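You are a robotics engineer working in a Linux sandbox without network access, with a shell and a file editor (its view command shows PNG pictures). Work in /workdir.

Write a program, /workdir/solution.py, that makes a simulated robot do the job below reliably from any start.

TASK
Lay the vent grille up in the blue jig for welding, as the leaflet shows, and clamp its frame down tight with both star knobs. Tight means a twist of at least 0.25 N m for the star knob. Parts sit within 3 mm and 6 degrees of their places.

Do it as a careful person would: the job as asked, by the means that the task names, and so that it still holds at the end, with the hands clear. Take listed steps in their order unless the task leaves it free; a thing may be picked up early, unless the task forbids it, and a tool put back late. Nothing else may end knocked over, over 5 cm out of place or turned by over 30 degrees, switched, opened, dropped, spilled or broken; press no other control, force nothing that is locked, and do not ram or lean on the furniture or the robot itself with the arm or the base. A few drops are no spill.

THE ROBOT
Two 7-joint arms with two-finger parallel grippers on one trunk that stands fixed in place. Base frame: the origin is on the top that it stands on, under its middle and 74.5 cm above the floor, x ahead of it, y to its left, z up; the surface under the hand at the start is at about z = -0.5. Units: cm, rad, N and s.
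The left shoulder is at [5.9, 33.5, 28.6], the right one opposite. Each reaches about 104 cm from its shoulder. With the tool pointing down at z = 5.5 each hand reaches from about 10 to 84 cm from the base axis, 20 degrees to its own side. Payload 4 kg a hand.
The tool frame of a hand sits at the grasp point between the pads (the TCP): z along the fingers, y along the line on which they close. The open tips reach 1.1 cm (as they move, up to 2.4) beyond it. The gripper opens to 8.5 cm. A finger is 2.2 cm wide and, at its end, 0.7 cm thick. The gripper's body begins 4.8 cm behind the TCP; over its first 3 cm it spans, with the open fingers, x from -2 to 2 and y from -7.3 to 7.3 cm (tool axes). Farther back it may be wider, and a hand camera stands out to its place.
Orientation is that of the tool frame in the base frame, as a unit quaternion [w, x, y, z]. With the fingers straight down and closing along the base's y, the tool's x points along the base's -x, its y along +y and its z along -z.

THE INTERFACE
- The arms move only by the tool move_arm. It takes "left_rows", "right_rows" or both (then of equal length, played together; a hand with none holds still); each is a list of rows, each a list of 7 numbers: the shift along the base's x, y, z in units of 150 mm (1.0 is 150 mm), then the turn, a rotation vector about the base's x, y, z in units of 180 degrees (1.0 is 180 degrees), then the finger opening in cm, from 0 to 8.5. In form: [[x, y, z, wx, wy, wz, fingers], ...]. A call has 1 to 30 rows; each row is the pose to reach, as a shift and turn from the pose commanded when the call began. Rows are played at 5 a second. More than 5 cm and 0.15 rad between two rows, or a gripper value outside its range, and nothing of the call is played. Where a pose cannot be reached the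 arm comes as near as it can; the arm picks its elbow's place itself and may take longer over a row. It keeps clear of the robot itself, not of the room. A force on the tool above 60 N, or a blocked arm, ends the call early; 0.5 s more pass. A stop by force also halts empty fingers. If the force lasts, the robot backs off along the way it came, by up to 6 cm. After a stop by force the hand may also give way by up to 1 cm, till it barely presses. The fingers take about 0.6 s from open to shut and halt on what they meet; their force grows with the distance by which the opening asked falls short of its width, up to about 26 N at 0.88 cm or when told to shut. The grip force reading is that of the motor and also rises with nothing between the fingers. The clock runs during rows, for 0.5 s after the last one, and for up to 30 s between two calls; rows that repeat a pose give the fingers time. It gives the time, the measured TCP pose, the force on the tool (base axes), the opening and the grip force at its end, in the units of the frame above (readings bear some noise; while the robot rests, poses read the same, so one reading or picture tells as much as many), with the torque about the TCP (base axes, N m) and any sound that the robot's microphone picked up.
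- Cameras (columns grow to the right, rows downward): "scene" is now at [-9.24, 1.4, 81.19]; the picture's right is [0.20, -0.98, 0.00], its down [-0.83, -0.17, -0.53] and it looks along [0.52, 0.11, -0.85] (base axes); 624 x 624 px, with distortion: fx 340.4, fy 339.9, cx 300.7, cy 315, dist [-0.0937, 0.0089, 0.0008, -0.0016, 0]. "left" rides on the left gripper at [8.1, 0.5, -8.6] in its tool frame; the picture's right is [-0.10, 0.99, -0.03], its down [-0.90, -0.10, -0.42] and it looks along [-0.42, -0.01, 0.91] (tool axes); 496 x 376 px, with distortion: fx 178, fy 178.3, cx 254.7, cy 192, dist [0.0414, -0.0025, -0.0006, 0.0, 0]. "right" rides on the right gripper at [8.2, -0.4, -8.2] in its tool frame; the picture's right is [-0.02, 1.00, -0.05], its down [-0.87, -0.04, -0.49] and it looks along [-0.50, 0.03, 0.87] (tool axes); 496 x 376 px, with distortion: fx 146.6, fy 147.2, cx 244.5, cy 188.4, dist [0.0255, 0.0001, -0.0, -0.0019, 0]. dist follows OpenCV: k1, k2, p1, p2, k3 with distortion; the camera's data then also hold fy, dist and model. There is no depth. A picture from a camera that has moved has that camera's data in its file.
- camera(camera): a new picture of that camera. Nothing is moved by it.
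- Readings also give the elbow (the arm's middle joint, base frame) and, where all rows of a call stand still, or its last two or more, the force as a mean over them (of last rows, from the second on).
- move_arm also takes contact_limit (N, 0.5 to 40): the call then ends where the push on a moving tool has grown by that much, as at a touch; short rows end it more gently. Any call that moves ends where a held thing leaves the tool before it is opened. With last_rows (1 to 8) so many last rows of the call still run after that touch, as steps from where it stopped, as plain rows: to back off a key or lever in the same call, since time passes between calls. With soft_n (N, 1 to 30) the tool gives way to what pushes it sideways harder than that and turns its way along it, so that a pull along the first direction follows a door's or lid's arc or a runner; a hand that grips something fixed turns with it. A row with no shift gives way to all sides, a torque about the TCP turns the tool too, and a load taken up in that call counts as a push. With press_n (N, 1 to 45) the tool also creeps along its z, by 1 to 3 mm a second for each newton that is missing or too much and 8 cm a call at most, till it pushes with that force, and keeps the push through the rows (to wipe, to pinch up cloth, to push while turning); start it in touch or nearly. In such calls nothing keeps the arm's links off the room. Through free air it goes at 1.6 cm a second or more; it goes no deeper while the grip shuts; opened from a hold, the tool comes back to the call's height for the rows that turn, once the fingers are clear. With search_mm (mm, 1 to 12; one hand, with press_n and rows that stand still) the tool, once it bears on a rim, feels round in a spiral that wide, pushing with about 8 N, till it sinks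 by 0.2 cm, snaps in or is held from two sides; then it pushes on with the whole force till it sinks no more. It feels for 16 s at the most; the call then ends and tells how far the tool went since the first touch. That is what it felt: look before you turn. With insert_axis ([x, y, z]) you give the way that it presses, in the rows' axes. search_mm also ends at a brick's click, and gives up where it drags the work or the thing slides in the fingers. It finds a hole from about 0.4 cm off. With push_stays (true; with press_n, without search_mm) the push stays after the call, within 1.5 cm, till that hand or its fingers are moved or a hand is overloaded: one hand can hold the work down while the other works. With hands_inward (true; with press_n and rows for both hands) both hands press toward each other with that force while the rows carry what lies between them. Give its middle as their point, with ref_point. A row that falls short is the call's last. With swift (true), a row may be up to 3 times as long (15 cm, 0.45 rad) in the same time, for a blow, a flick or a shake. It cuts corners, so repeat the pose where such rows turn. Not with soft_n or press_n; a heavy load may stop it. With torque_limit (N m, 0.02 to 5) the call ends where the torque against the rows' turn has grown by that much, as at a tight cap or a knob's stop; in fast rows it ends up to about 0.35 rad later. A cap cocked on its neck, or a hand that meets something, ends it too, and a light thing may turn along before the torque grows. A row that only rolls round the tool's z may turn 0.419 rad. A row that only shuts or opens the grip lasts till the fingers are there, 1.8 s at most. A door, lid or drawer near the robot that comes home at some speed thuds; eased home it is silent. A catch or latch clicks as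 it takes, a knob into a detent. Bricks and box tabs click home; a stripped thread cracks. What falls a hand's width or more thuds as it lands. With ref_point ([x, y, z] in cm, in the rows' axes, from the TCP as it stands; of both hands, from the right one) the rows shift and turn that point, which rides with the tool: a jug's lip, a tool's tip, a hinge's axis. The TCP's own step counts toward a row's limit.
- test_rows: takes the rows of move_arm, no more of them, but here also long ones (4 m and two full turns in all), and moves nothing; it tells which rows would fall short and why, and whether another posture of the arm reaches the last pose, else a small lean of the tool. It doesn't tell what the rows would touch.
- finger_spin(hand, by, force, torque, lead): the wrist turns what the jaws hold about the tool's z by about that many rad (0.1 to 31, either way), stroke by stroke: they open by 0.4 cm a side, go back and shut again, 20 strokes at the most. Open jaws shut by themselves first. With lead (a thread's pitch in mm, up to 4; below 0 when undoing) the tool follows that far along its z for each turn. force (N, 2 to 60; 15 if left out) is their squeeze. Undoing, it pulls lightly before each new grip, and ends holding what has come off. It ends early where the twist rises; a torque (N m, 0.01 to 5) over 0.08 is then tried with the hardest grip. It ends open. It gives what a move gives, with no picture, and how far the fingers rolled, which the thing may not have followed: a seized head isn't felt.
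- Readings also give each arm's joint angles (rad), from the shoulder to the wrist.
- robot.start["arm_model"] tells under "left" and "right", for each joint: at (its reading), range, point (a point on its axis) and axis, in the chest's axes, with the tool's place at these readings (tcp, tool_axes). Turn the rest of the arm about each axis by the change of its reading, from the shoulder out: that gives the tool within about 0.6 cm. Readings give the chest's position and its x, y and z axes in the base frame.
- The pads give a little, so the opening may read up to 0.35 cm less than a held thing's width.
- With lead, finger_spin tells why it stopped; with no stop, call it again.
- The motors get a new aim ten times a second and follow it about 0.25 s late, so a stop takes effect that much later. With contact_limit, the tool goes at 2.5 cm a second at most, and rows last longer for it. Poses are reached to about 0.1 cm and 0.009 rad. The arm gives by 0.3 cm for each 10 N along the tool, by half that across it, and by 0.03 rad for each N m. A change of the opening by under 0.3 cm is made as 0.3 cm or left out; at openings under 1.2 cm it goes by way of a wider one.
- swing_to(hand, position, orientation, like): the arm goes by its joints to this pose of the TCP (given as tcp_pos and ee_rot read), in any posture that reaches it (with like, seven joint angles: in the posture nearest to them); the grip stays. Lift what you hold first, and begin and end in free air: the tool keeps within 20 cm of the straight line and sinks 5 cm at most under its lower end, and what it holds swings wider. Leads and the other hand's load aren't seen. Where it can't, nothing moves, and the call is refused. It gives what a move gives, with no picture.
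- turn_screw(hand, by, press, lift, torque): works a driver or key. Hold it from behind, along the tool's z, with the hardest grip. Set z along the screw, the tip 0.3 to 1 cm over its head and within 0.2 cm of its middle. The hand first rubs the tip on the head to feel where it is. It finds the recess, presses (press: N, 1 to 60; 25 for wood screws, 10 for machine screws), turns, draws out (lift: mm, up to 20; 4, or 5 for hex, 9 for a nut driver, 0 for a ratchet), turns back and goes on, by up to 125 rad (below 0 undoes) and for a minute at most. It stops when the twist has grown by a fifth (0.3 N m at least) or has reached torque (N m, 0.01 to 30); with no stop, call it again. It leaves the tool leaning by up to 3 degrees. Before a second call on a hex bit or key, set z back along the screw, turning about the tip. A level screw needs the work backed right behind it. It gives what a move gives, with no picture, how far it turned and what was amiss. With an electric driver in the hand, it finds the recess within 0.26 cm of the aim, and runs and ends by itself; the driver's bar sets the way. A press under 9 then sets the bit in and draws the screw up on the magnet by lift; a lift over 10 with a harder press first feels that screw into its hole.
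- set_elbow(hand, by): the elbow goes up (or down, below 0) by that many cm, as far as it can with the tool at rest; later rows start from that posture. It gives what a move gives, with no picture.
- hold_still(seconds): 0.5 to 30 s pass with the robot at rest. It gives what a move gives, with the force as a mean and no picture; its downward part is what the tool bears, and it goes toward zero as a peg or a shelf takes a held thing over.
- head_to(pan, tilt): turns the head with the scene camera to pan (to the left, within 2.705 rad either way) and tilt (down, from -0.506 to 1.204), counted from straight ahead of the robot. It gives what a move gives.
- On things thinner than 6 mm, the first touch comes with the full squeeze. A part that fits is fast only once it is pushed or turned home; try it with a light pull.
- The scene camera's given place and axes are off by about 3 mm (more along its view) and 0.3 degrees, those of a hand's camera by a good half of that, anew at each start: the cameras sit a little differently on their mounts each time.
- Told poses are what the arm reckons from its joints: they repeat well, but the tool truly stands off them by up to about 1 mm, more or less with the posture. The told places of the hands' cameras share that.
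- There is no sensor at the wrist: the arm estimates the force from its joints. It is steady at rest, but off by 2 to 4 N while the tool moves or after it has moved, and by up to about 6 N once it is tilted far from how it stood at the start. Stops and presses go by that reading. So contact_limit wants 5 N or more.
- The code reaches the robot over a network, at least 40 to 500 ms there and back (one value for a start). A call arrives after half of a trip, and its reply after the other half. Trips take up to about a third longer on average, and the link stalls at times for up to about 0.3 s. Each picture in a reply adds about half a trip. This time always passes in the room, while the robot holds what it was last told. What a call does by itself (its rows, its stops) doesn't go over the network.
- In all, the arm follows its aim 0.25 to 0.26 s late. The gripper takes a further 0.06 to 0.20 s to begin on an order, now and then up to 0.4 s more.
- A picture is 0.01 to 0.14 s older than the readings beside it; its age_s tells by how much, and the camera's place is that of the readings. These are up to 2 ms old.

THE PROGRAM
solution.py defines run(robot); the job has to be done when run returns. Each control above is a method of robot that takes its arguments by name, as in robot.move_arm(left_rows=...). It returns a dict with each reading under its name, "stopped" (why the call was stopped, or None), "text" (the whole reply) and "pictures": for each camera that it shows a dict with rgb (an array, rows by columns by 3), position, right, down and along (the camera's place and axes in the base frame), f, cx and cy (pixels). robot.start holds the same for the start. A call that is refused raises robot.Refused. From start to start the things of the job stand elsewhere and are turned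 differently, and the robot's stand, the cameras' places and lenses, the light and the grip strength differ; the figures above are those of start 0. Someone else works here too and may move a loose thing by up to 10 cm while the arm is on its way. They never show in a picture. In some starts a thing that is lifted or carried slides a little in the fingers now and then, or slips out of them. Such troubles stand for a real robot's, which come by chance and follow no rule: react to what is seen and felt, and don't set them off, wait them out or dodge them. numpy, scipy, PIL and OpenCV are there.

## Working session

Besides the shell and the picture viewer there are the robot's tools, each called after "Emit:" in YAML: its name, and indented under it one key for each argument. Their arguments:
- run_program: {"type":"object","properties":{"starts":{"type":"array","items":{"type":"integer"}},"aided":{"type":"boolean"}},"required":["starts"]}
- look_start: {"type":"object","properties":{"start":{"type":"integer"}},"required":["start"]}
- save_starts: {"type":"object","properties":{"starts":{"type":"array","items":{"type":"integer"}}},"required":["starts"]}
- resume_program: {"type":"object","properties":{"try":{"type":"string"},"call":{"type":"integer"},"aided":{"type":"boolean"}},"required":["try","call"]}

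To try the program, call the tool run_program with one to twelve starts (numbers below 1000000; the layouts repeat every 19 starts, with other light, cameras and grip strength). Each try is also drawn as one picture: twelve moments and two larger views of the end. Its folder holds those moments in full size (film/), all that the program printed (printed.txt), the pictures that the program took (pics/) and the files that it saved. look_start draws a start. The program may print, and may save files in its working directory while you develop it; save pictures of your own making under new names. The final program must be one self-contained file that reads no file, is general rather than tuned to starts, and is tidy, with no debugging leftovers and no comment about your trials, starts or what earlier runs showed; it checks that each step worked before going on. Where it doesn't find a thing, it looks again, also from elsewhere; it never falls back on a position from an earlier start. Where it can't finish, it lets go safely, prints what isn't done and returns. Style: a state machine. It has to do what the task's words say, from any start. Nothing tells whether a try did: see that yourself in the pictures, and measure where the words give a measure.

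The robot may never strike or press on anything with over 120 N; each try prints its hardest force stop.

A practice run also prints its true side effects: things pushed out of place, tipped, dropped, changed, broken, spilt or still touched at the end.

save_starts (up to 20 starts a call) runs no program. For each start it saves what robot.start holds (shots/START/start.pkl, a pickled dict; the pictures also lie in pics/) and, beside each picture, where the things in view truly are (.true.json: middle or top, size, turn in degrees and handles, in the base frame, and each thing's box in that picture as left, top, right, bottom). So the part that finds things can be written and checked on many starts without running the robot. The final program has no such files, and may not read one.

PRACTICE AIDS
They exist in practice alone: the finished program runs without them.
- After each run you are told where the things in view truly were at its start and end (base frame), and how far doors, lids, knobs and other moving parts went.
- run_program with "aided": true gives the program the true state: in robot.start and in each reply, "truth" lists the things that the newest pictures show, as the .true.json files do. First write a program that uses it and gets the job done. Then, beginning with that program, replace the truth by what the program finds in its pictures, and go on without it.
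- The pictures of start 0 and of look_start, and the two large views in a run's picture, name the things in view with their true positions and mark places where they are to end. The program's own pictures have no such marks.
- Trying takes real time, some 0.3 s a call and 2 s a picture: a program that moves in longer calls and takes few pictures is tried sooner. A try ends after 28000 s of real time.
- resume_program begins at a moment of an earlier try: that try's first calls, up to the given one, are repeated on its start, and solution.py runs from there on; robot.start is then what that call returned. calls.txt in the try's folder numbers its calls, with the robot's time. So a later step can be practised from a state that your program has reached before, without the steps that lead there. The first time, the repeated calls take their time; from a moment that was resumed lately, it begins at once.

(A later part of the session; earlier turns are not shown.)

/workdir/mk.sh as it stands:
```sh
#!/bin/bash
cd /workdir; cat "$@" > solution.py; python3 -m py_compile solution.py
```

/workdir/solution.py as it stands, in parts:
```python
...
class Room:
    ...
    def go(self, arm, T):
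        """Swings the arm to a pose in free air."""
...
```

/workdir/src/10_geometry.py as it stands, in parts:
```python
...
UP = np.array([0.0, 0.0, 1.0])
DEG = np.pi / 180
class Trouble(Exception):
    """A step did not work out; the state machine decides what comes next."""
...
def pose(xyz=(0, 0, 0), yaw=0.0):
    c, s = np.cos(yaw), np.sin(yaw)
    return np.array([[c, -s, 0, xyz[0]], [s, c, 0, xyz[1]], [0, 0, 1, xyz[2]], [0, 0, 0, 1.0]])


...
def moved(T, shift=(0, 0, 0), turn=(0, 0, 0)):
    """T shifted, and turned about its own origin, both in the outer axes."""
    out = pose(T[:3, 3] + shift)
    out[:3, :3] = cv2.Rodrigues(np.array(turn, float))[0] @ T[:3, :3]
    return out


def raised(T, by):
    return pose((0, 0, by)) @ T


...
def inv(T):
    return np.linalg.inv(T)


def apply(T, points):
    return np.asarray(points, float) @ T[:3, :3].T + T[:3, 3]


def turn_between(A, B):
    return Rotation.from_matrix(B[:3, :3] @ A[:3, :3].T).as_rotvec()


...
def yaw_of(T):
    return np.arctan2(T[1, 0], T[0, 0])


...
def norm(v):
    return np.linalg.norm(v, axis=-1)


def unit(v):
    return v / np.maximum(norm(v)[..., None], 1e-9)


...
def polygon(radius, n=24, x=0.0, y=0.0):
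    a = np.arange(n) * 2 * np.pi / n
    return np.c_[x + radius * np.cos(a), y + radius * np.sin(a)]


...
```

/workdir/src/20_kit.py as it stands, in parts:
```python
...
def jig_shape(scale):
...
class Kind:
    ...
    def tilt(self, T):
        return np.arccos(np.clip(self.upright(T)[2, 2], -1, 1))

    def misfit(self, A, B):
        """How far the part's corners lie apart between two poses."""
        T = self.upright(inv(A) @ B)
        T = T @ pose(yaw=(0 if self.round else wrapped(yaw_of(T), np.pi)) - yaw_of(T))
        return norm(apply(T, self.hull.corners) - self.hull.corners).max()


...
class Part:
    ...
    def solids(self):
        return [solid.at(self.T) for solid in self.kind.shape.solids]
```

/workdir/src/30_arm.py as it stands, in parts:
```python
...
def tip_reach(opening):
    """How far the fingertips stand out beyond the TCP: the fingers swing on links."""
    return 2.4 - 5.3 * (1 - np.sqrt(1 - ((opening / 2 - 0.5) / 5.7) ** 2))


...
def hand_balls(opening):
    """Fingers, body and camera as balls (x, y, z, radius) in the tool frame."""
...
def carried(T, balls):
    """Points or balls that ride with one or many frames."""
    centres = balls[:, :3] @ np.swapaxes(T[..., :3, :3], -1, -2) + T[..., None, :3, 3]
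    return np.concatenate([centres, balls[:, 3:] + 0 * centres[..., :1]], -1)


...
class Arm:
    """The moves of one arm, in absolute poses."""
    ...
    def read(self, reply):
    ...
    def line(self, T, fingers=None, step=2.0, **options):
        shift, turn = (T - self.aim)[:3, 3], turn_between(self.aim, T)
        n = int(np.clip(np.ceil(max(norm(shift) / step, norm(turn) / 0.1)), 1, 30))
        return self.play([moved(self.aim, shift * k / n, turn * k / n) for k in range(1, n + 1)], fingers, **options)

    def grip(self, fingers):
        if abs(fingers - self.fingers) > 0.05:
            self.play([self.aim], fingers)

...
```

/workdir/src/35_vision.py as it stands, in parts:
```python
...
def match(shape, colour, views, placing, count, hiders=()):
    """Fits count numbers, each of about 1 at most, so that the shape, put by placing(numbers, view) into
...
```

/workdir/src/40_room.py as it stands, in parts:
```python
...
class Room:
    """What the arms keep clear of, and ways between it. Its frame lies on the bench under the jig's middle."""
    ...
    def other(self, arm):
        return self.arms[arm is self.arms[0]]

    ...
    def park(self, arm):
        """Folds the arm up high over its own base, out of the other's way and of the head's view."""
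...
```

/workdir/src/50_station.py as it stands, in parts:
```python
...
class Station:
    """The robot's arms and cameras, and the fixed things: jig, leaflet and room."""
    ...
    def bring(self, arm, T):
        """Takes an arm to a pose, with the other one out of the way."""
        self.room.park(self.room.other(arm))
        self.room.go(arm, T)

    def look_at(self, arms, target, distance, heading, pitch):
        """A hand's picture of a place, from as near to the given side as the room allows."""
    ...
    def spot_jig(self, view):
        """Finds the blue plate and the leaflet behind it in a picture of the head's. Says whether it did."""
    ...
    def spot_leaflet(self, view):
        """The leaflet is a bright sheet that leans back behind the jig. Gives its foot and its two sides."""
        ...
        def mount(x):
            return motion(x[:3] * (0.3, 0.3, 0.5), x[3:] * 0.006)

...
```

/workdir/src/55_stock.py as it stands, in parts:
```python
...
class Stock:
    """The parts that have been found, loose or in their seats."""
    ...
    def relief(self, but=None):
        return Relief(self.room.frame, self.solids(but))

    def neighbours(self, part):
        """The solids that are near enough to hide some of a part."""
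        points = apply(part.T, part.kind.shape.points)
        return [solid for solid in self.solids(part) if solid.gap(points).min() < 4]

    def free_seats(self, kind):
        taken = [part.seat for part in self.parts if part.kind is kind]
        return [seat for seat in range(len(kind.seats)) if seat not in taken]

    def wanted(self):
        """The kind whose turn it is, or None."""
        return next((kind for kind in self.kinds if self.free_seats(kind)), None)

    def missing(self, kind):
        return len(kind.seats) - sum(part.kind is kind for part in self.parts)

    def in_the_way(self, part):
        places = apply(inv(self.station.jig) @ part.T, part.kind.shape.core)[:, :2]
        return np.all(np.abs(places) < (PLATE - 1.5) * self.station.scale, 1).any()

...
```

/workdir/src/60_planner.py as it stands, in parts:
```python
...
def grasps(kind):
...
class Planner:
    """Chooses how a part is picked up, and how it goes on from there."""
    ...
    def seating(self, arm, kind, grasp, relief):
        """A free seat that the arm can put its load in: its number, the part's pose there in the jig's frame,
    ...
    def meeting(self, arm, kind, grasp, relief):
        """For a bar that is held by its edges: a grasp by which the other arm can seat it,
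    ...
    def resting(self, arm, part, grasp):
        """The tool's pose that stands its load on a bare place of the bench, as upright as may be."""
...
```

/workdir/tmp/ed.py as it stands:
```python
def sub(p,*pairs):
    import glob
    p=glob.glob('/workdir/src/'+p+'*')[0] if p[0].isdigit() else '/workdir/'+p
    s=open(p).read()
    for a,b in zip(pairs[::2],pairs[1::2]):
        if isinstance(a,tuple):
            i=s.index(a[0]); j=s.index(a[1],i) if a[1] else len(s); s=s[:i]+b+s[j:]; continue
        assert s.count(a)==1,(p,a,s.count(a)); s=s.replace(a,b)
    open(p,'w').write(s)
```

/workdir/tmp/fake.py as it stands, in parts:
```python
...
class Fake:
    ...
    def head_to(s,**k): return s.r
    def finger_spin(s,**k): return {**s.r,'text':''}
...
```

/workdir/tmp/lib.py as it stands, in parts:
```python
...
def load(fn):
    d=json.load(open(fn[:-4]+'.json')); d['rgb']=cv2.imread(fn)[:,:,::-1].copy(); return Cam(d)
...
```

```bash
cd /workdir && cat > src/70_job.py <<'E'


# ---------------------------------------------------------------- the state machine

PICKS_PER_SEAT = 14
SURVEYS_PER_SEAT = 4
TIGHT = 0.4
THREAD_PITCH = 1.25


class Job:
    """Each state does one step, checks it, and gives the next state."""

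    def __init__(self, robot):
        self.robot, self.station = robot, Station(robot)
        self.stock = self.planner = None
        self.part = self.arm = self.grasp = self.opening = self.seating = self.meeting = None
        self.holding = False
        self.tries, self.failures = collections.Counter(), []

    @property
    def room(self):
        return self.station.room

    def run(self):
        state = self.measure
        while state:
            try:
                state = state()
            except (Trouble, self.robot.Refused) as trouble:
                print('%s: %s' % (state.__name__, trouble))
                state = self.recover if self.may('recover', 2 * PICKS_PER_SEAT) else self.finish

    def may(self, step, times):
        """Counts a try at a step. The counts begin anew with each seat that is filled."""
        filled = sum(part.seat is not None for part in self.stock.parts) if self.stock else None
        self.tries[step, filled] += 1
        return self.tries[step, filled] <= times

    # ------------------------------------------------------------ finding things

    def measure(self):
        station = self.station
        if not self.may('measure', 3):
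            return self.finish
        pans = [-0.8, 0.8, -0.4, 0.4, 0.0]
        while not station.spot_jig(station.look()):
            if not pans:
                return self.finish
            self.robot.head_to(pan=pans.pop(), tilt=1.05)
        self.robot.head_to(pan=float(np.arctan2(station.jig[1, 3], station.jig[0, 3] + 9)), tilt=1.05)
        station.measure_jig()
        self.stock = Stock(station)
        self.planner = Planner(self.stock)
        return self.survey

    def survey(self):
        if not self.may('survey', SURVEYS_PER_SEAT):
            return self.finish
        self.part, self.room.headroom = None, 9.0
        self.stock.survey()
        return self.choose

    def search(self):
        self.room.headroom = 9.0
        self.stock.search(self.part)
        return self.survey if self.stock.missing(self.part.kind) and self.may('look further', 2) else self.choose

    def choose(self):
        stock, kind = self.stock, self.stock.wanted()
        if kind is None:
            return self.finish
        loose = [part for part in stock.parts if part.seat is None and (part.kind is kind or stock.in_the_way(part))]
        if not loose:
            return self.survey
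        if not self.may('pick', PICKS_PER_SEAT):
            return self.finish

        def rank(part):
            failed = sum(norm((T - part.T)[:3, 3]) < 4 for T in self.failures)
            return not stock.in_the_way(part), failed // 2, -round(part.T[2, 3]), norm((part.T - self.station.jig)[:2, 3])

        self.part = min(loose, key=rank)
        self.room.headroom = max(solid.corners[:, 2].max() for solid in stock.solids()) + 0.7 - self.room.level
        return self.inspect

    def inspect(self):
        """Measures the part from straight above, with the hand that is to take it."""
        part, kind = self.part, self.part.kind
        self.failures.append(part.T)
        arm, grasp, _ = self.planner.pick(part, self.failures)
        heading = yaw_of(part.T @ grasp.tool) + (np.pi / 2 if kind.half[0] > 5 else 0)
        view = self.station.look_at([arm, self.room.other(arm)], part.T[:3, 3], 10, heading, -20)
        if not self.still_there(view, 0.3, 1.0):
            return self.search
        self.arm, self.grasp, self.opening = self.planner.pick(part, self.failures)
        return self.pick

    def still_there(self, view, spread, most):
        """Whether the part lies where it is thought to. A look with a wide spread also sets its pose true."""
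        part, kind = self.part, self.part.kind
        T, support, _ = fit(kind, part.T, [view], (spread, spread, 0, 0, 0, spread / kind.half[0]), self.stock.neighbours(part))
        there = support > 0.4 and kind.misfit(part.T, T) < most
        if there and spread > 0.2:
            part.T = T
        return there

    # ------------------------------------------------------------ handling things

    def pick(self):
        arm, part, grasp = self.arm, self.part, self.grasp
        T = part.T @ grasp.tool
        self.failures.append(T)
        hover = self.planner.hover(part.kind, grasp, T)
        self.station.bring(arm, hover)
        if not self.still_there(self.station.look(arm), 0.15, 0.5):
            return self.search
        arm.grip(self.opening)
        near = moved(T, 3 * unit(UP - T[2, 1] * T[:3, 1]))
        if not arm.line(near, contact_limit=9):
            arm.line(T, step=0.3, contact_limit=9)
        if norm((arm.T - T)[:3, 3]) > 0.3:
            raise Trouble('the fingers met something on their way down')
        if not self.still_there(self.station.look(arm), 0.15, 0.5):
            raise Trouble('the %s is no longer between the fingers' % part.kind.name)
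        self.take(arm, grasp)
        self.check_hold(arm.line(hover, step=1.0, contact_limit=25))
        return self.carry

    def take(self, arm, grasp):
        """Shuts the fingers on the part, and checks by their opening that they have it."""
        kind = self.part.kind
        arm.grip(0)
        if not max(0.15, grasp.width - 0.9) < arm.opening < grasp.width + 0.9:
            found = arm.opening
            arm.grip(max(found, grasp.width) + RELEASE)
            raise Trouble('the fingers shut to %.1f cm, which is not the %s' % (found, kind.name))
        self.arm, self.holding = arm, True
        self.grasp = grasp._replace(rough=grasp.rough or abs(arm.opening - grasp.width) > 0.2)
        radius = max(kind.half[1:])
        spine = [(x, 0, 0, radius) for x in np.linspace(-1, 1, 9) * (kind.half[0] - radius)]
        arm.load = carried(inv(grasp.tool), np.array(spine))

    def check_hold(self, stopped=None):
        if stopped or self.arm.empty:
            raise Trouble(stopped or 'the %s has left the fingers' % self.part.kind.name)
        self.part.T = self.arm.T @ inv(self.grasp.tool)

    def let_go(self, wider):
        arm = self.arm
        self.part.T = arm.T @ inv(self.grasp.tool)
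        arm.grip(max(arm.opening, self.grasp.width) + wider)
        self.holding, arm.load = False, np.zeros((0, 4))

    def rise(self, arm):
        """Lifts a hand and its load clear of the things on the bench."""
        balls = carried(arm.T, np.vstack([hand_balls(arm.opening), arm.load]))
        short = self.room.level + self.room.headroom + 0.5 - (balls[:, 2] - balls[:, 3]).min()
        if short > 0:
            arm.line(raised(arm.aim, short), step=1.0, contact_limit=25)

    def carry(self):
        """Decides where the part goes: to a seat, to the other hand, or down on the bench for a better grasp."""
        task = self.arm, self.part.kind, self.grasp, self.stock.relief(self.part)
        self.seating = self.planner.seating(*task)
        if self.seating:
            return self.aim
        self.meeting = self.planner.meeting(*task)
        return self.hand_over if self.meeting else self.put_down

    def has_slid(self, views):
        """Checks how the part sits in the fingers, and notes a change."""
        arm, kind = self.arm, self.part.kind
        self.check_hold()
        pads = arm.T @ pose((0, 0, tip_reach(arm.opening) - 0.7))
        T, support, doubt = fit(kind, self.part.T, views, (0.3, 0.03, 0.2, 0.005, 0.3 / kind.half[0], 0.003), frame=pads)
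        slid = support > 0.45 and kind.misfit(self.part.T, T) > 0.3 + kind.half[0] / 20
        if slid:
            self.part.T, self.grasp = T, self.grasp._replace(tool=inv(T) @ arm.T)
        return slid

    def aim(self):
        """Brings the part over its seat, and looks how it sits in the fingers."""
        station, arm = self.station, self.arm
        T = station.jig_for[arm] @ self.seating[1] @ self.grasp.tool
        self.room.go(arm, self.planner.hover(self.part.kind, self.grasp, T))
        view = station.look(arm)
        if self.has_slid([view, station.look()]):
            return self.carry if self.may('aim', 4) else self.put_down
        station.refit_jig(arm, view, self.stock.solids()[len(self.stock.jig_solids):])
        return self.insert

    def insert(self):
        """Lowers the part into its seat. Where it meets a rim, it tries again a little to the side."""
        arm, kind = self.arm, self.part.kind
        _, goal, drop = self.seating
        goal = self.station.jig_for[arm] @ goal
        home = raised(goal @ self.grasp.tool, 0.73 * self.station.scale if kind.sort == 'knob' else drop)
        if kind.half[0] > 5:
            offsets = [(0, 0)] + [(side * x, 0) for x in (0.12, 0.24, 0.38, 0.52) for side in (1, -1)]
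        else:
            offsets = np.vstack([(0, 0), polygon(0.13, 6), polygon(0.26, 10)])
        height = 2.0
        for offset in offsets:
            T = moved(home, goal[:3, :2] @ offset)
            arm.line(raised(T, height + 0.4), contact_limit=15)
            arm.line(raised(T, -0.1), step=0.15, contact_limit=9)
            self.check_hold()
            height = arm.T[2, 3] - home[2, 3]
            if height < 0.35:
                return self.screw if kind.sort == 'knob' else self.release
            arm.line(raised(arm.aim, 0.5))
        self.grasp = self.grasp._replace(rough=True)
        raise Trouble('the %s does not go into its seat' % kind.name)

    def release(self):
        """Lets go, and looks whether the part sits."""
        part = self.part
        self.let_go(RELEASE)
        self.rise(self.arm)
        self.arm.grip(8.5)
        seat = self.seating[0]
        part.T = self.station.jig @ part.kind.seats[seat]
        if not self.still_there(self.station.look(self.arm), 0.1, 0.35):
            return self.search
        part.seat, self.failures = seat, []
        return self.choose

    def screw(self):
        """Spins the knob down its stud till it is tight."""
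        arm, part = self.arm, self.part
        self.holding, arm.load = False, np.zeros((0, 4))
        for _ in range(9):
            reply = arm.spin(7.0, TIGHT, THREAD_PITCH)
            if reply['stopped'] or reply['fingers rolled'] < 6:
                break
        return self.release

    def hand_over(self):
        giver, taker, (second, T) = self.arm, self.room.other(self.arm), self.meeting
        back = pose((0, 0, -6))
        self.room.go(giver, T @ self.grasp.tool)
        taker.grip(3.0)
        self.room.go(taker, T @ second.tool @ back)
        self.has_slid([self.station.look(arm) for arm in (giver, taker)])
        try:
            if taker.line(self.part.T @ second.tool, contact_limit=12):
                raise Trouble('the second hand met something')
            self.take(taker, second)
        finally:
            idle = self.room.other(self.arm)
            idle.load = np.zeros((0, 4))
            idle.grip(4.0)
            idle.line(idle.aim @ back)
        self.room.park(giver)
        self.check_hold()
        return self.carry

    def put_down(self):
        arm = self.arm
        T = self.planner.resting(arm, self.part, self.grasp)
        self.station.bring(arm, self.planner.hover(self.part.kind, self.grasp, T))
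        if not arm.line(raised(T, 2), contact_limit=9):
            arm.line(raised(T, -0.5), step=0.15, contact_limit=8)
        self.let_go(2.0)
        self.rise(arm)
        return self.search

    # ------------------------------------------------------------ troubles and the end

    def recover(self):
        if self.holding and self.arm.empty:
            self.let_go(0)
        for arm in self.station.arms:
            self.rise(arm)
        if self.holding:
            return self.put_down
        return self.search if self.part else self.survey if self.stock else self.measure

    def finish(self):
        with contextlib.suppress(self.robot.Refused):
            if self.holding:
                self.arm.line(raised(self.arm.aim, self.room.level - self.arm.T[2, 3]), contact_limit=9)
                self.let_go(RELEASE)
        for arm in self.station.arms * 2 if self.room else ():
            with contextlib.suppress(Trouble, self.robot.Refused):
                self.rise(arm)
                self.room.park(arm)
        if not self.stock:
            print('Not done: the jig was not found, so nothing is laid up.')
        elif self.stock.wanted():
            left = [(len(self.stock.free_seats(kind)), kind.name) for kind in self.stock.kinds]
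            print('Not done. Still to be put in place: ' + ', '.join('%d x %s' % entry for entry in left if entry[0]))
        else:
            print('Done: the grille is laid up and both knobs are tight.')


def run(robot):
    Job(robot).run()
E
cd tmp && python3 - <<'E'
from ed import sub
sub('30','''    def swing(self''','''    @property
    def empty(self):
        """Whether the fingers, told to shut, hold nothing."""
        return self.opening < 0.15 or 'left the tool' in (self.reply['stopped'] or '')

    def spin(self, by, torque, lead):
        self.read(self.robot.finger_spin(hand=self.side, by=by, torque=torque, lead=lead))
        self.aim, self.fingers = self.T, min(self.opening, 8.5)
        return self.reply

    def swing(self''')
sub('50','''    def measure_jig(''','''    def refit_jig(self, arm, view, hiders):
        """Sets the jig's place true for an arm in its present posture."""
        def placed(x):
            return self.jig_for[arm] @ pose((*x * 0.08, 0))

        x, support, doubt = match(self.jig_shape, 'blue', [view], lambda x, view: inv(view.T) @ placed(x), 2, hiders)
        return x * 0.08, support, doubt * 0.08

    def measure_jig(''')
E
cat > dbg.py <<'E'


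# ---- development only
import pickle, time, sys, traceback
np.set_printoptions(precision=2, suppress=True, linewidth=200)
LOG = []; LF = open('log.txt', 'w'); TRUTH = [[]]; T0 = time.time()
def log(*a): print(*a, file=LF, flush=True)
_look, _cal, _fit, _refit, _spin, _play, _swing = Station.look, Station.calibrate, fit, Station.refit_jig, Arm.spin, Arm.play, Arm.swing
def look(self, arm=None):
    cam = self.robot.camera
    box_ = {}
    class P:
        def camera(s, camera): box_['r'] = cam(camera=camera); return box_['r']
    real, self.robot = self.robot, P()
    try: v = _look(self, arm)
    finally: self.robot = real
    name = arm.side if arm else 'scene'
    v.truth = box_['r'].get('truth'); v.n = len(LOG); LOG.append(1); TRUTH[0] = v.truth or []
    p = dict(box_['r']['pictures'][name]); p['rgb'] = cv2.imencode('.png', p['rgb'])[1]
    st = JOB[0].stock
    pickle.dump(dict(p=p, cam=name, mount=self.mount[name], white=self.white[name], clear=cv2.imencode('.png', np.uint8(v.clear))[1], truth=v.truth,
                     jig=self.jig, scale=self.scale, tool=arm.T if arm else None, parts=st and [(q.kind.name, q.T, q.seat, q is JOB[0].part) for q in st.parts + [st.rack] if q]), open('v%03d.pkl' % v.n, 'wb'))
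    return v
Station.look = look
def calibrate(self, arm):
    r = _cal(self, arm); log('  CAL', arm.side, r.round(3).tolist(), self.mount[arm.side][:3, 3]); return r
Station.calibrate = calibrate
TN = dict(zip(['long tube','short tube','long bar','short bar','ring','clamp','knob'], ['long frame tube', 'short frame tube', 'long notched bar', 'short notched bar', 'gilt ring', 'clamp bar', 'star knob']))
def terr(K, T, views):
    ts = [t for v in views for t in v.truth or () if t['name'] == TN.get(K.name)]
    if not ts: return ''
    t = min(ts, key=lambda t: norm(T[:3, 3] - t['centre']))
    return 'err %s tilt %.0f/%.0f' % ((T[:3, 3] - t['centre']) @ pose(yaw=yaw_of(T))[:3, :3], K.tilt(T) / DEG, t['tilt'])
def fit(kind, T, views, spread, hiders=(), frame=None):
    r = _fit(kind, T, views, spread, hiders, frame)
    F = (pose(yaw=yaw_of(T)) if frame is None else frame)[:3, :3]
    log('  fit', sys._getframe(1).f_code.co_name, kind.name, 'v%d' % views[0].n, T[:3, 3].round(1), 'd', (r[0] - T)[:3, 3] @ F, (turn_between(T, r[0]) @ F / DEG).round(1), 'sup %.2f' % r[1],
        '%.2f' % sys._getframe(1).f_locals.get('score', 0), r[2][[0, 2, 4]] if frame is not None else '', terr(kind, r[0], views))
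    return r
def refit(self, *a): r = _refit(self, *a); log('  refit', r); return r
Station.refit_jig = refit
def spin(self, *a, **k):
    r = _spin(self, *a, **k); R = self.reply
    log('  spin', self.T[:3, 3], self.q, self.force, R[self.side + '_torque'], [l for l in R['text'].split('\n') if not l.startswith(('left_', 'right_', 'chest', 'head', 'clock'))]); return r
Arm.spin = spin
def play(self, poses, *a, **k):
    r = _play(self, poses, *a, **k)
    who = sys._getframe(2).f_code.co_name
    if r or who == 'take' or (who == 'insert' and k.get('contact_limit') == 9): log('  play', who, (self.T - poses[-1])[:3, 3], 'F', self.force.round(0), 'M', np.array(self.reply[self.side + '_torque']), 'op %.2f' % self.opening, (r or '')[:60])
    return r
Arm.play = play
JOB = []
def wrap(name):
    f = getattr(Job, name)
    def g(self):
        JOB[:] = [self]; extra = ''
        if name == 'pick':
            T = self.part.T @ self.grasp.tool
            extra = '%s %s w%.2f op%.2f rough%d at %s z%s' % (self.part.kind.name, self.arm.side, self.grasp.width, self.opening, self.grasp.rough, apply(self.grasp.tool, (0, 0, tip_reach(self.grasp.width))), T[2, :3])
        log(name.upper(), 't%.0f r%.0f c%.0f' % (max(a.reply['clock'] for a in self.station.arms), time.time() - T0, time.process_time()), extra)
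        try: return f(self)
        except Exception as e: log('  TROUBLE', e if isinstance(e, Trouble) else traceback.format_exc()); raise
    g.__name__ = name; setattr(Job, name, g)
for n in 'measure survey search choose inspect pick carry aim insert release screw hand_over put_down recover finish review'.split():
    if hasattr(Job, n): wrap(n)
E
cd .. && ./mk.sh src/* tmp/dbg.py && cd tmp && cat > p.py <<'E'
# planner on true starts, offline
from off import *
class R:
    class Refused(Exception): pass
def setup(n):
    r=R(); r.start=pickle.load(open(f'/workdir/shots/{n}/start.pkl','rb')); r.camera=lambda camera:r.start
    tr=json.load(open(f'/workdir/shots/{n}/pics/000_scene.true.json'))['things']
    st=Station(r); v=st.look(); assert st.spot_jig(v); S=st.scale=tr[0]['size'][0]/29.1; st.jig[2,3]=tr[0]['centre'][2]
    st.room=Room(st.arms,raised(st.jig,-S),st.spot_leaflet(v)); st.jig_shape=jig_shape(S); st.jig_for={a:st.jig for a in st.arms}
    sk=Stock(st); KS={TN[k.name]:k for k in sk.kinds}
    for t in tr:
        K=KS[t['name']]; sk.parts.append(Part(K,pose((*t['centre'][:2],st.room.level+K.half[2]+1.2*S*(K.sort=='bar')),t['yaw']*DEG)))
    return st,sk
if __name__=='__main__':
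  for n in eval(sys.argv[1]):
    st,sk=setup(n); t=time.time(); pl=Planner(sk); o=[f'{time.time()-t:.0f}s']
    if n==0: print({k.name:len(g) for k,g in pl.grasps.items()})
    extra=True
    while sk.wanted():
        K=sk.wanted(); ps=[p for p in sk.parts if p.kind is K and p.seat is None]
        if not ps: sk.parts.append(Part(K,T0)); continue
        p=min(ps,key=lambda p:norm((p.T-st.jig)[:2,3])); T0=p.T; t=time.time(); s=None; txt=''
        try:
          for _ in range(3):
            a,g,op=pl.pick(p,[]); s=pl.seating(a,K,g,sk.relief(p)); T=p.T@g.tool; tilt=np.arccos(-T[2,2].clip(-1,1))/DEG
            txt+=a.side[0].upper()+(f'/{tilt:.0f}' if tilt>1 else '')+(f'+{op-g.width:.1f}' if op-g.width<.9 else '')+'!'*int(g.rough)
            if s: txt+='~'*int(abs(s[1][2,2])<.9999); break
            p.T=pl.resting(a,p,g)@inv(g.tool); txt+='>'
        except Trouble as e: txt+=str(e)
        p.seat=s[0] if s else sk.free_seats(K)[0]; p.T=st.jig@K.seats[p.seat]
        if len(txt)>1 or time.time()-t>2: o.append(f'{K.name}:{txt}({time.time()-t:.0f}s)')
    print(n,' '.join(o),flush=True)
E
export OMP_NUM_THREADS=1 OPENBLAS_NUM_THREADS=1; timeout 550 python3 p.py "range(0,19,2)" > a.txt 2>&1 & timeout 550 python3 p.py "range(1,19,2)"; wait; cat a.txt
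```

```text
1 7s long tube:L/10(1s)
3 7s long bar:R/10(0s) long bar:R/10(0s) ring:L/20(1s)
5 7s short tube:L/10(0s) short bar:R+0.5(0s) clamp:L/10(0s)
7 7s short tube:L/10(0s) short tube:L/10(0s) short bar:L+0.5(0s) ring:L/10(0s) clamp:L/10(0s)
9 7s long tube:L/10(0s) long tube:L/20(0s) long bar:R/10(0s) short bar:L/20+0.5!>L(1s) ring:L>R(2s) clamp:no hand can take the clamp where it lies(0s)
11 7s long bar:R/10(0s) long bar:R/10(0s) short bar:R/10(0s) short bar:R/10(0s) short bar:R/10(0s)
13 7s long tube:L/10(0s) long tube:L/20(0s)
15 7s long tube:L/10(0s) short tube:L/10(0s) short tube:L/10(0s) ring:R/10(0s)
17 7s short tube:L/10(1s) short tube:L/10(0s) short bar:R/10(0s) short bar:R/10(0s) short bar:R/10(0s)
{'long tube': 15640, 'short tube': 13712, 'long bar': 13316, 'short bar': 11480, 'ring': 6480, 'clamp': 3636, 'knob': 2160}
0 7s long tube:L/10(0s) short tube:L/10(0s) short tube:L/20!>L/10(2s)
2 7s short tube:L/10(0s) short tube:L/10(0s) long bar:R/20(0s) long bar:R/10(0s) short bar:L+0.5(0s) short bar:R/20(0s) clamp:L/10(0s)
4 7s long tube:L/10(0s) long tube:L/20(0s) clamp:no hand can take the clamp where it lies(0s) clamp:L/30(0s) knob:L~(0s)
6 7s long tube:L/10(0s) short tube:L/20(0s) long bar:L+0.5(0s) long bar:R/10(0s) short bar:R/10(0s)
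8 6s long bar:R/10(0s) long bar:R/10(0s) short bar:R/10(0s) short bar:R/10(0s)
10 7s short bar:R/10(0s) short bar:R/20+0.5(0s) short bar:R/10(0s) ring:L/10(0s) ring:R/10(1s)
12 6s ring:L/10(0s) knob:L/40>R(1s) knob:L/40>R(1s)
14 7s
16 7s ring:R/30(1s)
18 7s long bar:R/10(0s) long bar:R/10(0s) knob:R>L(2s)
```

```bash
cd /workdir/tmp && cat > p2.py <<'E'
from p import *
for n in (4,9):
    st,sk=setup(n); pl=Planner(sk)
    print(n,'base',apply(inv(st.jig),(*st.arms[0].linkage.base,0)),st.room.leaflet.made_of[:3])
    for p in sk.parts:
        print('  ',p.kind.name,apply(inv(st.jig),p.T[:3,3])[:2].round(1),round((yaw_of(p.T)-yaw_of(st.jig))/DEG),[round(norm(p.T[:2,3]-a.linkage.base)) for a in st.arms]) if p.kind.sort in('clamp','ring') else 0
E
python3 p2.py
```

```text
4 base [-21.715  14.436  -0.8  ] ([(np.float64(23.45), 0), (36.0, 0), (36.0, 31), (np.float64(30.45), 31)], np.float64(-19.05), np.float64(23.55))
   clamp [20.  -0.8] 86 [44, 73]
   clamp [29.9 28.4] 106 [53, 101]
   ring [ -1.1 -48.3] -38 [66, 32]
   ring [ 21.8 -34.9] -152 [66, 57]
   ring [ 17.8 -10.6] -81 [47, 65]
   ring [21.7 40.2] -4 [50, 106]
9 base [-22.986  13.427  -0.1  ] ([(np.float64(22.7), 0), (36.0, 0), (36.0, 31), (np.float64(29.7), 31)], np.float64(-18.05), np.float64(24.55))
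   clamp [17.4  6.8] 80 [41, 71]
   clamp [ 4.5 53.5] -172 [49, 109]
   ring [19.6 49.8] 32 [56, 110]
   ring [15.3 40.3] -46 [47, 100]
   ring [ 16.6 -13.5] -78 [48, 55]
   ring [ 13.1 -26.9] 10 [54, 43]
```

Emit:
run_program:
  starts: [1,14,3,8]
  aided: true

```text
start 1: the program ran to its end; ended at 1474 s after 498 calls; force stops 0; side effects: none; picture: runs/010_start1/film.png
truly, at the start (base frame, cm): long frame tube middle [39.3, 35.4, 0.9], turned -7.0 degrees; short frame tube middle [30.4, 48.9, 0.9], turned -148.0 degrees; long notched bar middle [19.6, -24.1, 2.0], turned 162.0 degrees; clamp bar middle [52.7, 15.6, 0.4], turned -16.0 degrees; long frame tube middle [40.3, 63.5, 0.9], turned 156.0 degrees; short frame tube middle [56.5, 48.8, 0.9], turned 166.0 degrees; long notched bar middle [18.5, -27.4, 2.0], turned 162.0 degrees; clamp bar middle [61.5, 32.4, 0.4], turned 28.0 degrees; short notched bar middle [22.9, -14.1, 2.0], turned 162.0 degrees; short notched bar middle [21.8, -17.4, 2.0], turned 162.0 degrees; short notched bar middle [20.7, -20.7, 2.0], turned 162.0 degrees; gilt ring middle [69.8, 35.7, 0.9], turned 179.0 degrees; gilt ring middle [55.4, 22.0, 0.9], turned 116.0 degrees; gilt ring middle [52.2, -3.2, 0.9], turned 35.0 degrees; gilt ring middle [48.0, -14.3, 0.9], turned 8.0 degrees; star knob middle [53.6, -24.7, 1.1], turned -59.0 degrees
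truly, at the end (base frame, cm): long frame tube middle [44.9, 7.5, 1.8], turned -101.0 degrees; short frame tube middle [37.6, 22.3, 1.8], turned 169.0 degrees; long notched bar middle [38.0, 8.8, 1.8], turned -102.0 degrees; clamp bar middle [38.2, 25.2, 3.3], turned 79.0 degrees; long frame tube middle [25.1, 11.4, 1.8], turned 79.0 degrees; short frame tube middle [32.3, -3.5, 1.8], turned 169.0 degrees; long notched bar middle [31.9, 10.0, 1.8], turned 79.0 degrees; clamp bar middle [31.8, -6.4, 3.3], turned -101.0 degrees; short notched bar middle [35.0, 9.4, 1.8], turned -12.0 degrees; short notched bar middle [36.1, 15.5, 1.8], turned 169.0 degrees; short notched bar middle [33.7, 3.4, 1.8], turned 168.0 degrees; gilt ring middle [27.0, 1.5, 1.8], turned -5.0 degrees; gilt ring middle [39.3, -0.9, 1.8], turned 18.0 degrees; gilt ring middle [43.0, 17.2, 1.8], turned 89.0 degrees; gilt ring middle [30.7, 19.8, 1.8], turned 46.0 degrees; star knob middle [31.8, -6.3, 5.0], turned -21.0 degrees
pick: the ring is no longer between the fingers
Done: the grille is laid up and both knobs are tight.

start 14: the program ran to its end; ended at 1543 s after 533 calls; force stops 0; side effects: none; picture: runs/010_start14/film.png
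truly, at the start (base frame, cm): long frame tube middle [47.4, 38.3, 1.0], turned -17.0 degrees; short frame tube middle [40.2, 50.0, 1.0], turned -16.0 degrees; long notched bar middle [16.6, -20.4, 2.3], turned 152.0 degrees; clamp bar middle [75.6, 41.0, 0.4], turned -33.0 degrees; long frame tube middle [47.0, 42.8, 1.0], turned -15.0 degrees; short frame tube middle [44.0, 60.9, 1.0], turned -43.0 degrees; long notched bar middle [14.8, -23.8, 2.3], turned 152.0 degrees; clamp bar middle [56.1, 48.7, 0.4], turned -57.0 degrees; short notched bar middle [22.0, -10.1, 2.3], turned 152.0 degrees; short notched bar middle [20.2, -13.6, 2.3], turned 152.0 degrees; short notched bar middle [18.4, -17.0, 2.3], turned 152.0 degrees; gilt ring middle [37.2, -34.5, 1.0], turned 152.0 degrees; gilt ring middle [62.3, 52.1, 1.0], turned 110.0 degrees; gilt ring middle [60.0, 9.5, 1.0], turned 180.0 degrees; gilt ring middle [54.3, -25.7, 1.0], turned 153.0 degrees; star knob middle [59.2, 25.2, 1.2], turned -136.0 degrees
truly, at the end (base frame, cm): long frame tube middle [49.6, 10.3, 2.1], turned -105.0 degrees; short frame tube middle [42.4, 27.3, 2.1], turned -15.0 degrees; long notched bar middle [42.1, 12.4, 2.1], turned -105.0 degrees; clamp bar middle [34.2, -4.1, 3.7], turned 75.0 degrees; long frame tube middle [28.0, 16.0, 2.1], turned -105.0 degrees; short frame tube middle [35.1, -0.9, 2.1], turned -14.0 degrees; long notched bar middle [35.5, 14.1, 2.1], turned 75.0 degrees; clamp bar middle [43.4, 30.5, 3.7], turned 75.0 degrees; short notched bar middle [38.8, 13.2, 2.1], turned -15.0 degrees; short notched bar middle [40.6, 19.9, 2.1], turned -15.0 degrees; short notched bar middle [37.1, 6.6, 2.1], turned -14.0 degrees; gilt ring middle [29.4, 5.0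, 2.1], turned 144.0 degrees; gilt ring middle [34.8, 24.8, 2.1], turned -55.0 degrees; gilt ring middle [48.2, 21.5, 2.1], turned 23.0 degrees; gilt ring middle [42.8, 1.5, 2.1], turned 163.0 degrees; star knob middle [43.3, 30.4, 5.5], turned 99.0 degrees
Done: the grille is laid up and both knobs are tight.

start 3: the program crashed; ended at 261 s after 84 calls; force stops 0; side effects: none; picture: runs/010_start3/film.png
truly, at the start (base frame, cm): long frame tube middle [39.1, 29.5, 0.6], turned -13.0 degrees; short frame tube middle [46.3, 55.6, 0.6], turned -165.0 degrees; long notched bar middle [25.4, -28.9, 1.8], turned -167.0 degrees; clamp bar middle [58.5, 21.3, 0.1], turned -70.0 degrees; long frame tube middle [43.1, 35.2, 0.6], turned -4.0 degrees; short frame tube middle [42.1, 38.9, 0.6], turned -3.0 degrees; long notched bar middle [26.2, -32.4, 1.8], turned -167.0 degrees; clamp bar middle [67.3, 46.3, 0.1], turned -115.0 degrees; short notched bar middle [23.0, -18.4, 1.8], turned -167.0 degrees; short notched bar middle [23.8, -21.9, 1.8], turned -167.0 degrees; short notched bar middle [24.6, -25.4, 1.8], turned -167.0 degrees; gilt ring middle [70.5, 31.9, 0.6], turned 14.0 degrees; gilt ring middle [49.2, -32.8, 0.6], turned -171.0 degrees; gilt ring middle [52.6, 47.8, 0.6], turned 57.0 degrees; gilt ring middle [55.8, -8.2, 0.6], turned -9.0 degrees; star knob middle [40.6, -23.5, 0.9], turned 0.0 degrees
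truly, at the end (base frame, cm): long frame tube middle [39.1, 29.5, 0.6], turned -13.0 degrees; short frame tube middle [46.3, 55.6, 0.6], turned -165.0 degrees; long notched bar middle [25.4, -28.9, 1.8], turned -167.0 degrees; clamp bar middle [58.5, 21.3, 0.1], turned -70.0 degrees; long frame tube middle [43.1, 35.2, 0.6], turned -4.0 degrees; long notched bar middle [26.2, -32.4, 1.8], turned -167.0 degrees; clamp bar middle [67.3, 46.3, 0.1], turned -115.0 degrees; short notched bar middle [23.0, -18.4, 1.8], turned -167.0 degrees; short notched bar middle [23.8, -21.9, 1.8], turned -167.0 degrees; short notched bar middle [24.6, -25.4, 1.8], turned -167.0 degrees; gilt ring middle [49.2, -32.8, 0.6], turned -171.0 degrees; gilt ring middle [52.6, 47.8, 0.6], turned 57.0 degrees; gilt ring middle [55.8, -8.2, 0.6], turned -9.0 degrees; star knob middle [40.6, -23.5, 0.9], turned 0.0 degrees; star knob middle [52.9, 14.8, 0.9], turned -96.0 degrees; slotted board middle [24.6, -25.4, 0.6], turned -77.0 degrees
Traceback (most recent call last):
  File "solution.py", line 1619, in run
    Job(robot).run()
    ~~~~~~~~~~~~~~^^
  File "solution.py", line 1349, in run
    state = state()
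  File "solution.py", line 1680, in g
    try: return f(self)
                ~^^^^^^
  File "solution.py", line 1381, in survey
    self.stock.survey()
    ~~~~~~~~~~~~~~~~~^^
  File "solution.py", line 1138, in survey
    self.discover(kind, views, [self.places(room.frame[:3, 3], 80, kind.half[2])], False, 0.3)
    ~~~~~~~~~~~~~^^^^^^^^^^^^^^^^^^^^^^^^^^^^^^^^^^^^^^^^^^^^^^^^^^^^^^^^^^^^^^^^^^^^^^^^^^^^^
  File "solution.py", line 1104, in discover
    finds = [find for places in areas if len(places) for find in zip(*seek(kind, views, relief, places, tumbled))]
                                                                      ~~~~^^^^^^^^^^^^^^^^^^^^^^^^^^^^^^^^^^^^^^
  File "solution.py", line 821, in seek
    seen = np.array([sample(field, view.project(places)) for view, field in zip(views, fields(0.3 + kind.half[1] / 4))])
                     ~~~~~~^^^^^^^^^^^^^^^^^^^^^^^^^^^^^
  File "solution.py", line 467, in sample
    values = cv2.remap(image, flat, None, cv2.INTER_LINEAR, borderMode=cv2.BORDER_REPLICATE)
cv2.error: OpenCV(4.12.0) /io/opencv/modules/imgproc/src/imgwarp.cpp:1713: error: (-215:Assertion failed) dst.cols < SHRT_MAX && dst.rows < SHRT_MAX && src.cols < SHRT_MAX && src.rows < SHRT_MAX in function 'remap'

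start 8: the program ran to its end; ended at 1596 s after 486 calls; force stops 0; side effects: none; picture: runs/010_start8/film.png
truly, at the start (base frame, cm): long frame tube middle [28.3, 16.2, 0.4], turned -11.0 degrees; short frame tube middle [35.4, 30.5, 0.4], turned -8.0 degrees; long notched bar middle [21.1, -43.9, 1.6], turned 166.0 degrees; clamp bar middle [62.9, 26.7, 0.0], turned 13.0 degrees; long frame tube middle [36.2, 21.0, 0.4], turned -11.0 degrees; short frame tube middle [53.7, 38.0, 0.4], turned -80.0 degrees; long notched bar middle [20.3, -47.4, 1.6], turned -14.0 degrees; clamp bar middle [45.3, 45.1, 0.0], turned -56.0 degrees; short notched bar middle [23.7, -33.7, 1.6], turned 166.0 degrees; short notched bar middle [22.8, -37.1, 1.6], turned 166.0 degrees; short notched bar middle [22.0, -40.5, 1.6], turned 166.0 degrees; gilt ring middle [55.3, 14.1, 0.4], turned 112.0 degrees; gilt ring middle [45.1, -55.0, 0.4], turned 1.0 degrees; gilt ring middle [69.1, 20.3, 0.4], turned -22.0 degrees; gilt ring middle [53.3, 0.7, 0.4], turned 135.0 degrees; star knob middle [47.5, -42.4, 0.7], turned 37.0 degrees
truly, at the end (base frame, cm): long frame tube middle [42.6, -8.8, 1.4], turned -101.0 degrees; short frame tube middle [35.4, 6.2, 1.4], turned -11.0 degrees; long notched bar middle [35.7, -7.4, 1.4], turned -102.0 degrees; clamp bar middle [62.9, 26.7, 0.0], turned 13.0 degrees; long frame tube middle [22.8, -4.8, 1.4], turned -101.0 degrees; short frame tube middle [30.0, -19.7, 1.4], turned -12.0 degrees; long notched bar middle [20.3, -47.4, 1.6], turned -14.0 degrees; clamp bar middle [45.3, 45.1, 0.0], turned -56.0 degrees; short notched bar middle [23.7, -33.7, 1.6], turned 166.0 degrees; short notched bar middle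 [22.8, -37.1, 1.6], turned 166.0 degrees; short notched bar middle [38.7, 20.6, -0.3], turned 33.0 degrees; gilt ring middle [55.3, 14.1, 0.4], turned 112.0 degrees; gilt ring middle [45.1, -55.0, 0.4], turned 1.0 degrees; gilt ring middle [69.1, 20.3, 0.4], turned -22.0 degrees; gilt ring middle [53.3, 0.7, 0.4], turned 135.0 degrees; star knob middle [47.5, -42.4, 0.7], turned 37.0 degrees
pick: the fingers shut to 0.0 cm, which is not the long bar
pick: the fingers shut to 0.0 cm, which is not the long bar
pick: the fingers shut to 0.0 cm, which is not the long bar
pick: the fingers shut to 0.0 cm, which is not the long bar
pick: the fingers shut to 0.0 cm, which is not the long bar
pick: the long bar is no longer between the fingers
Not done. Still to be put in place: 1 x long bar, 3 x short bar, 4 x ring, 2 x clamp, 2 x knob
```

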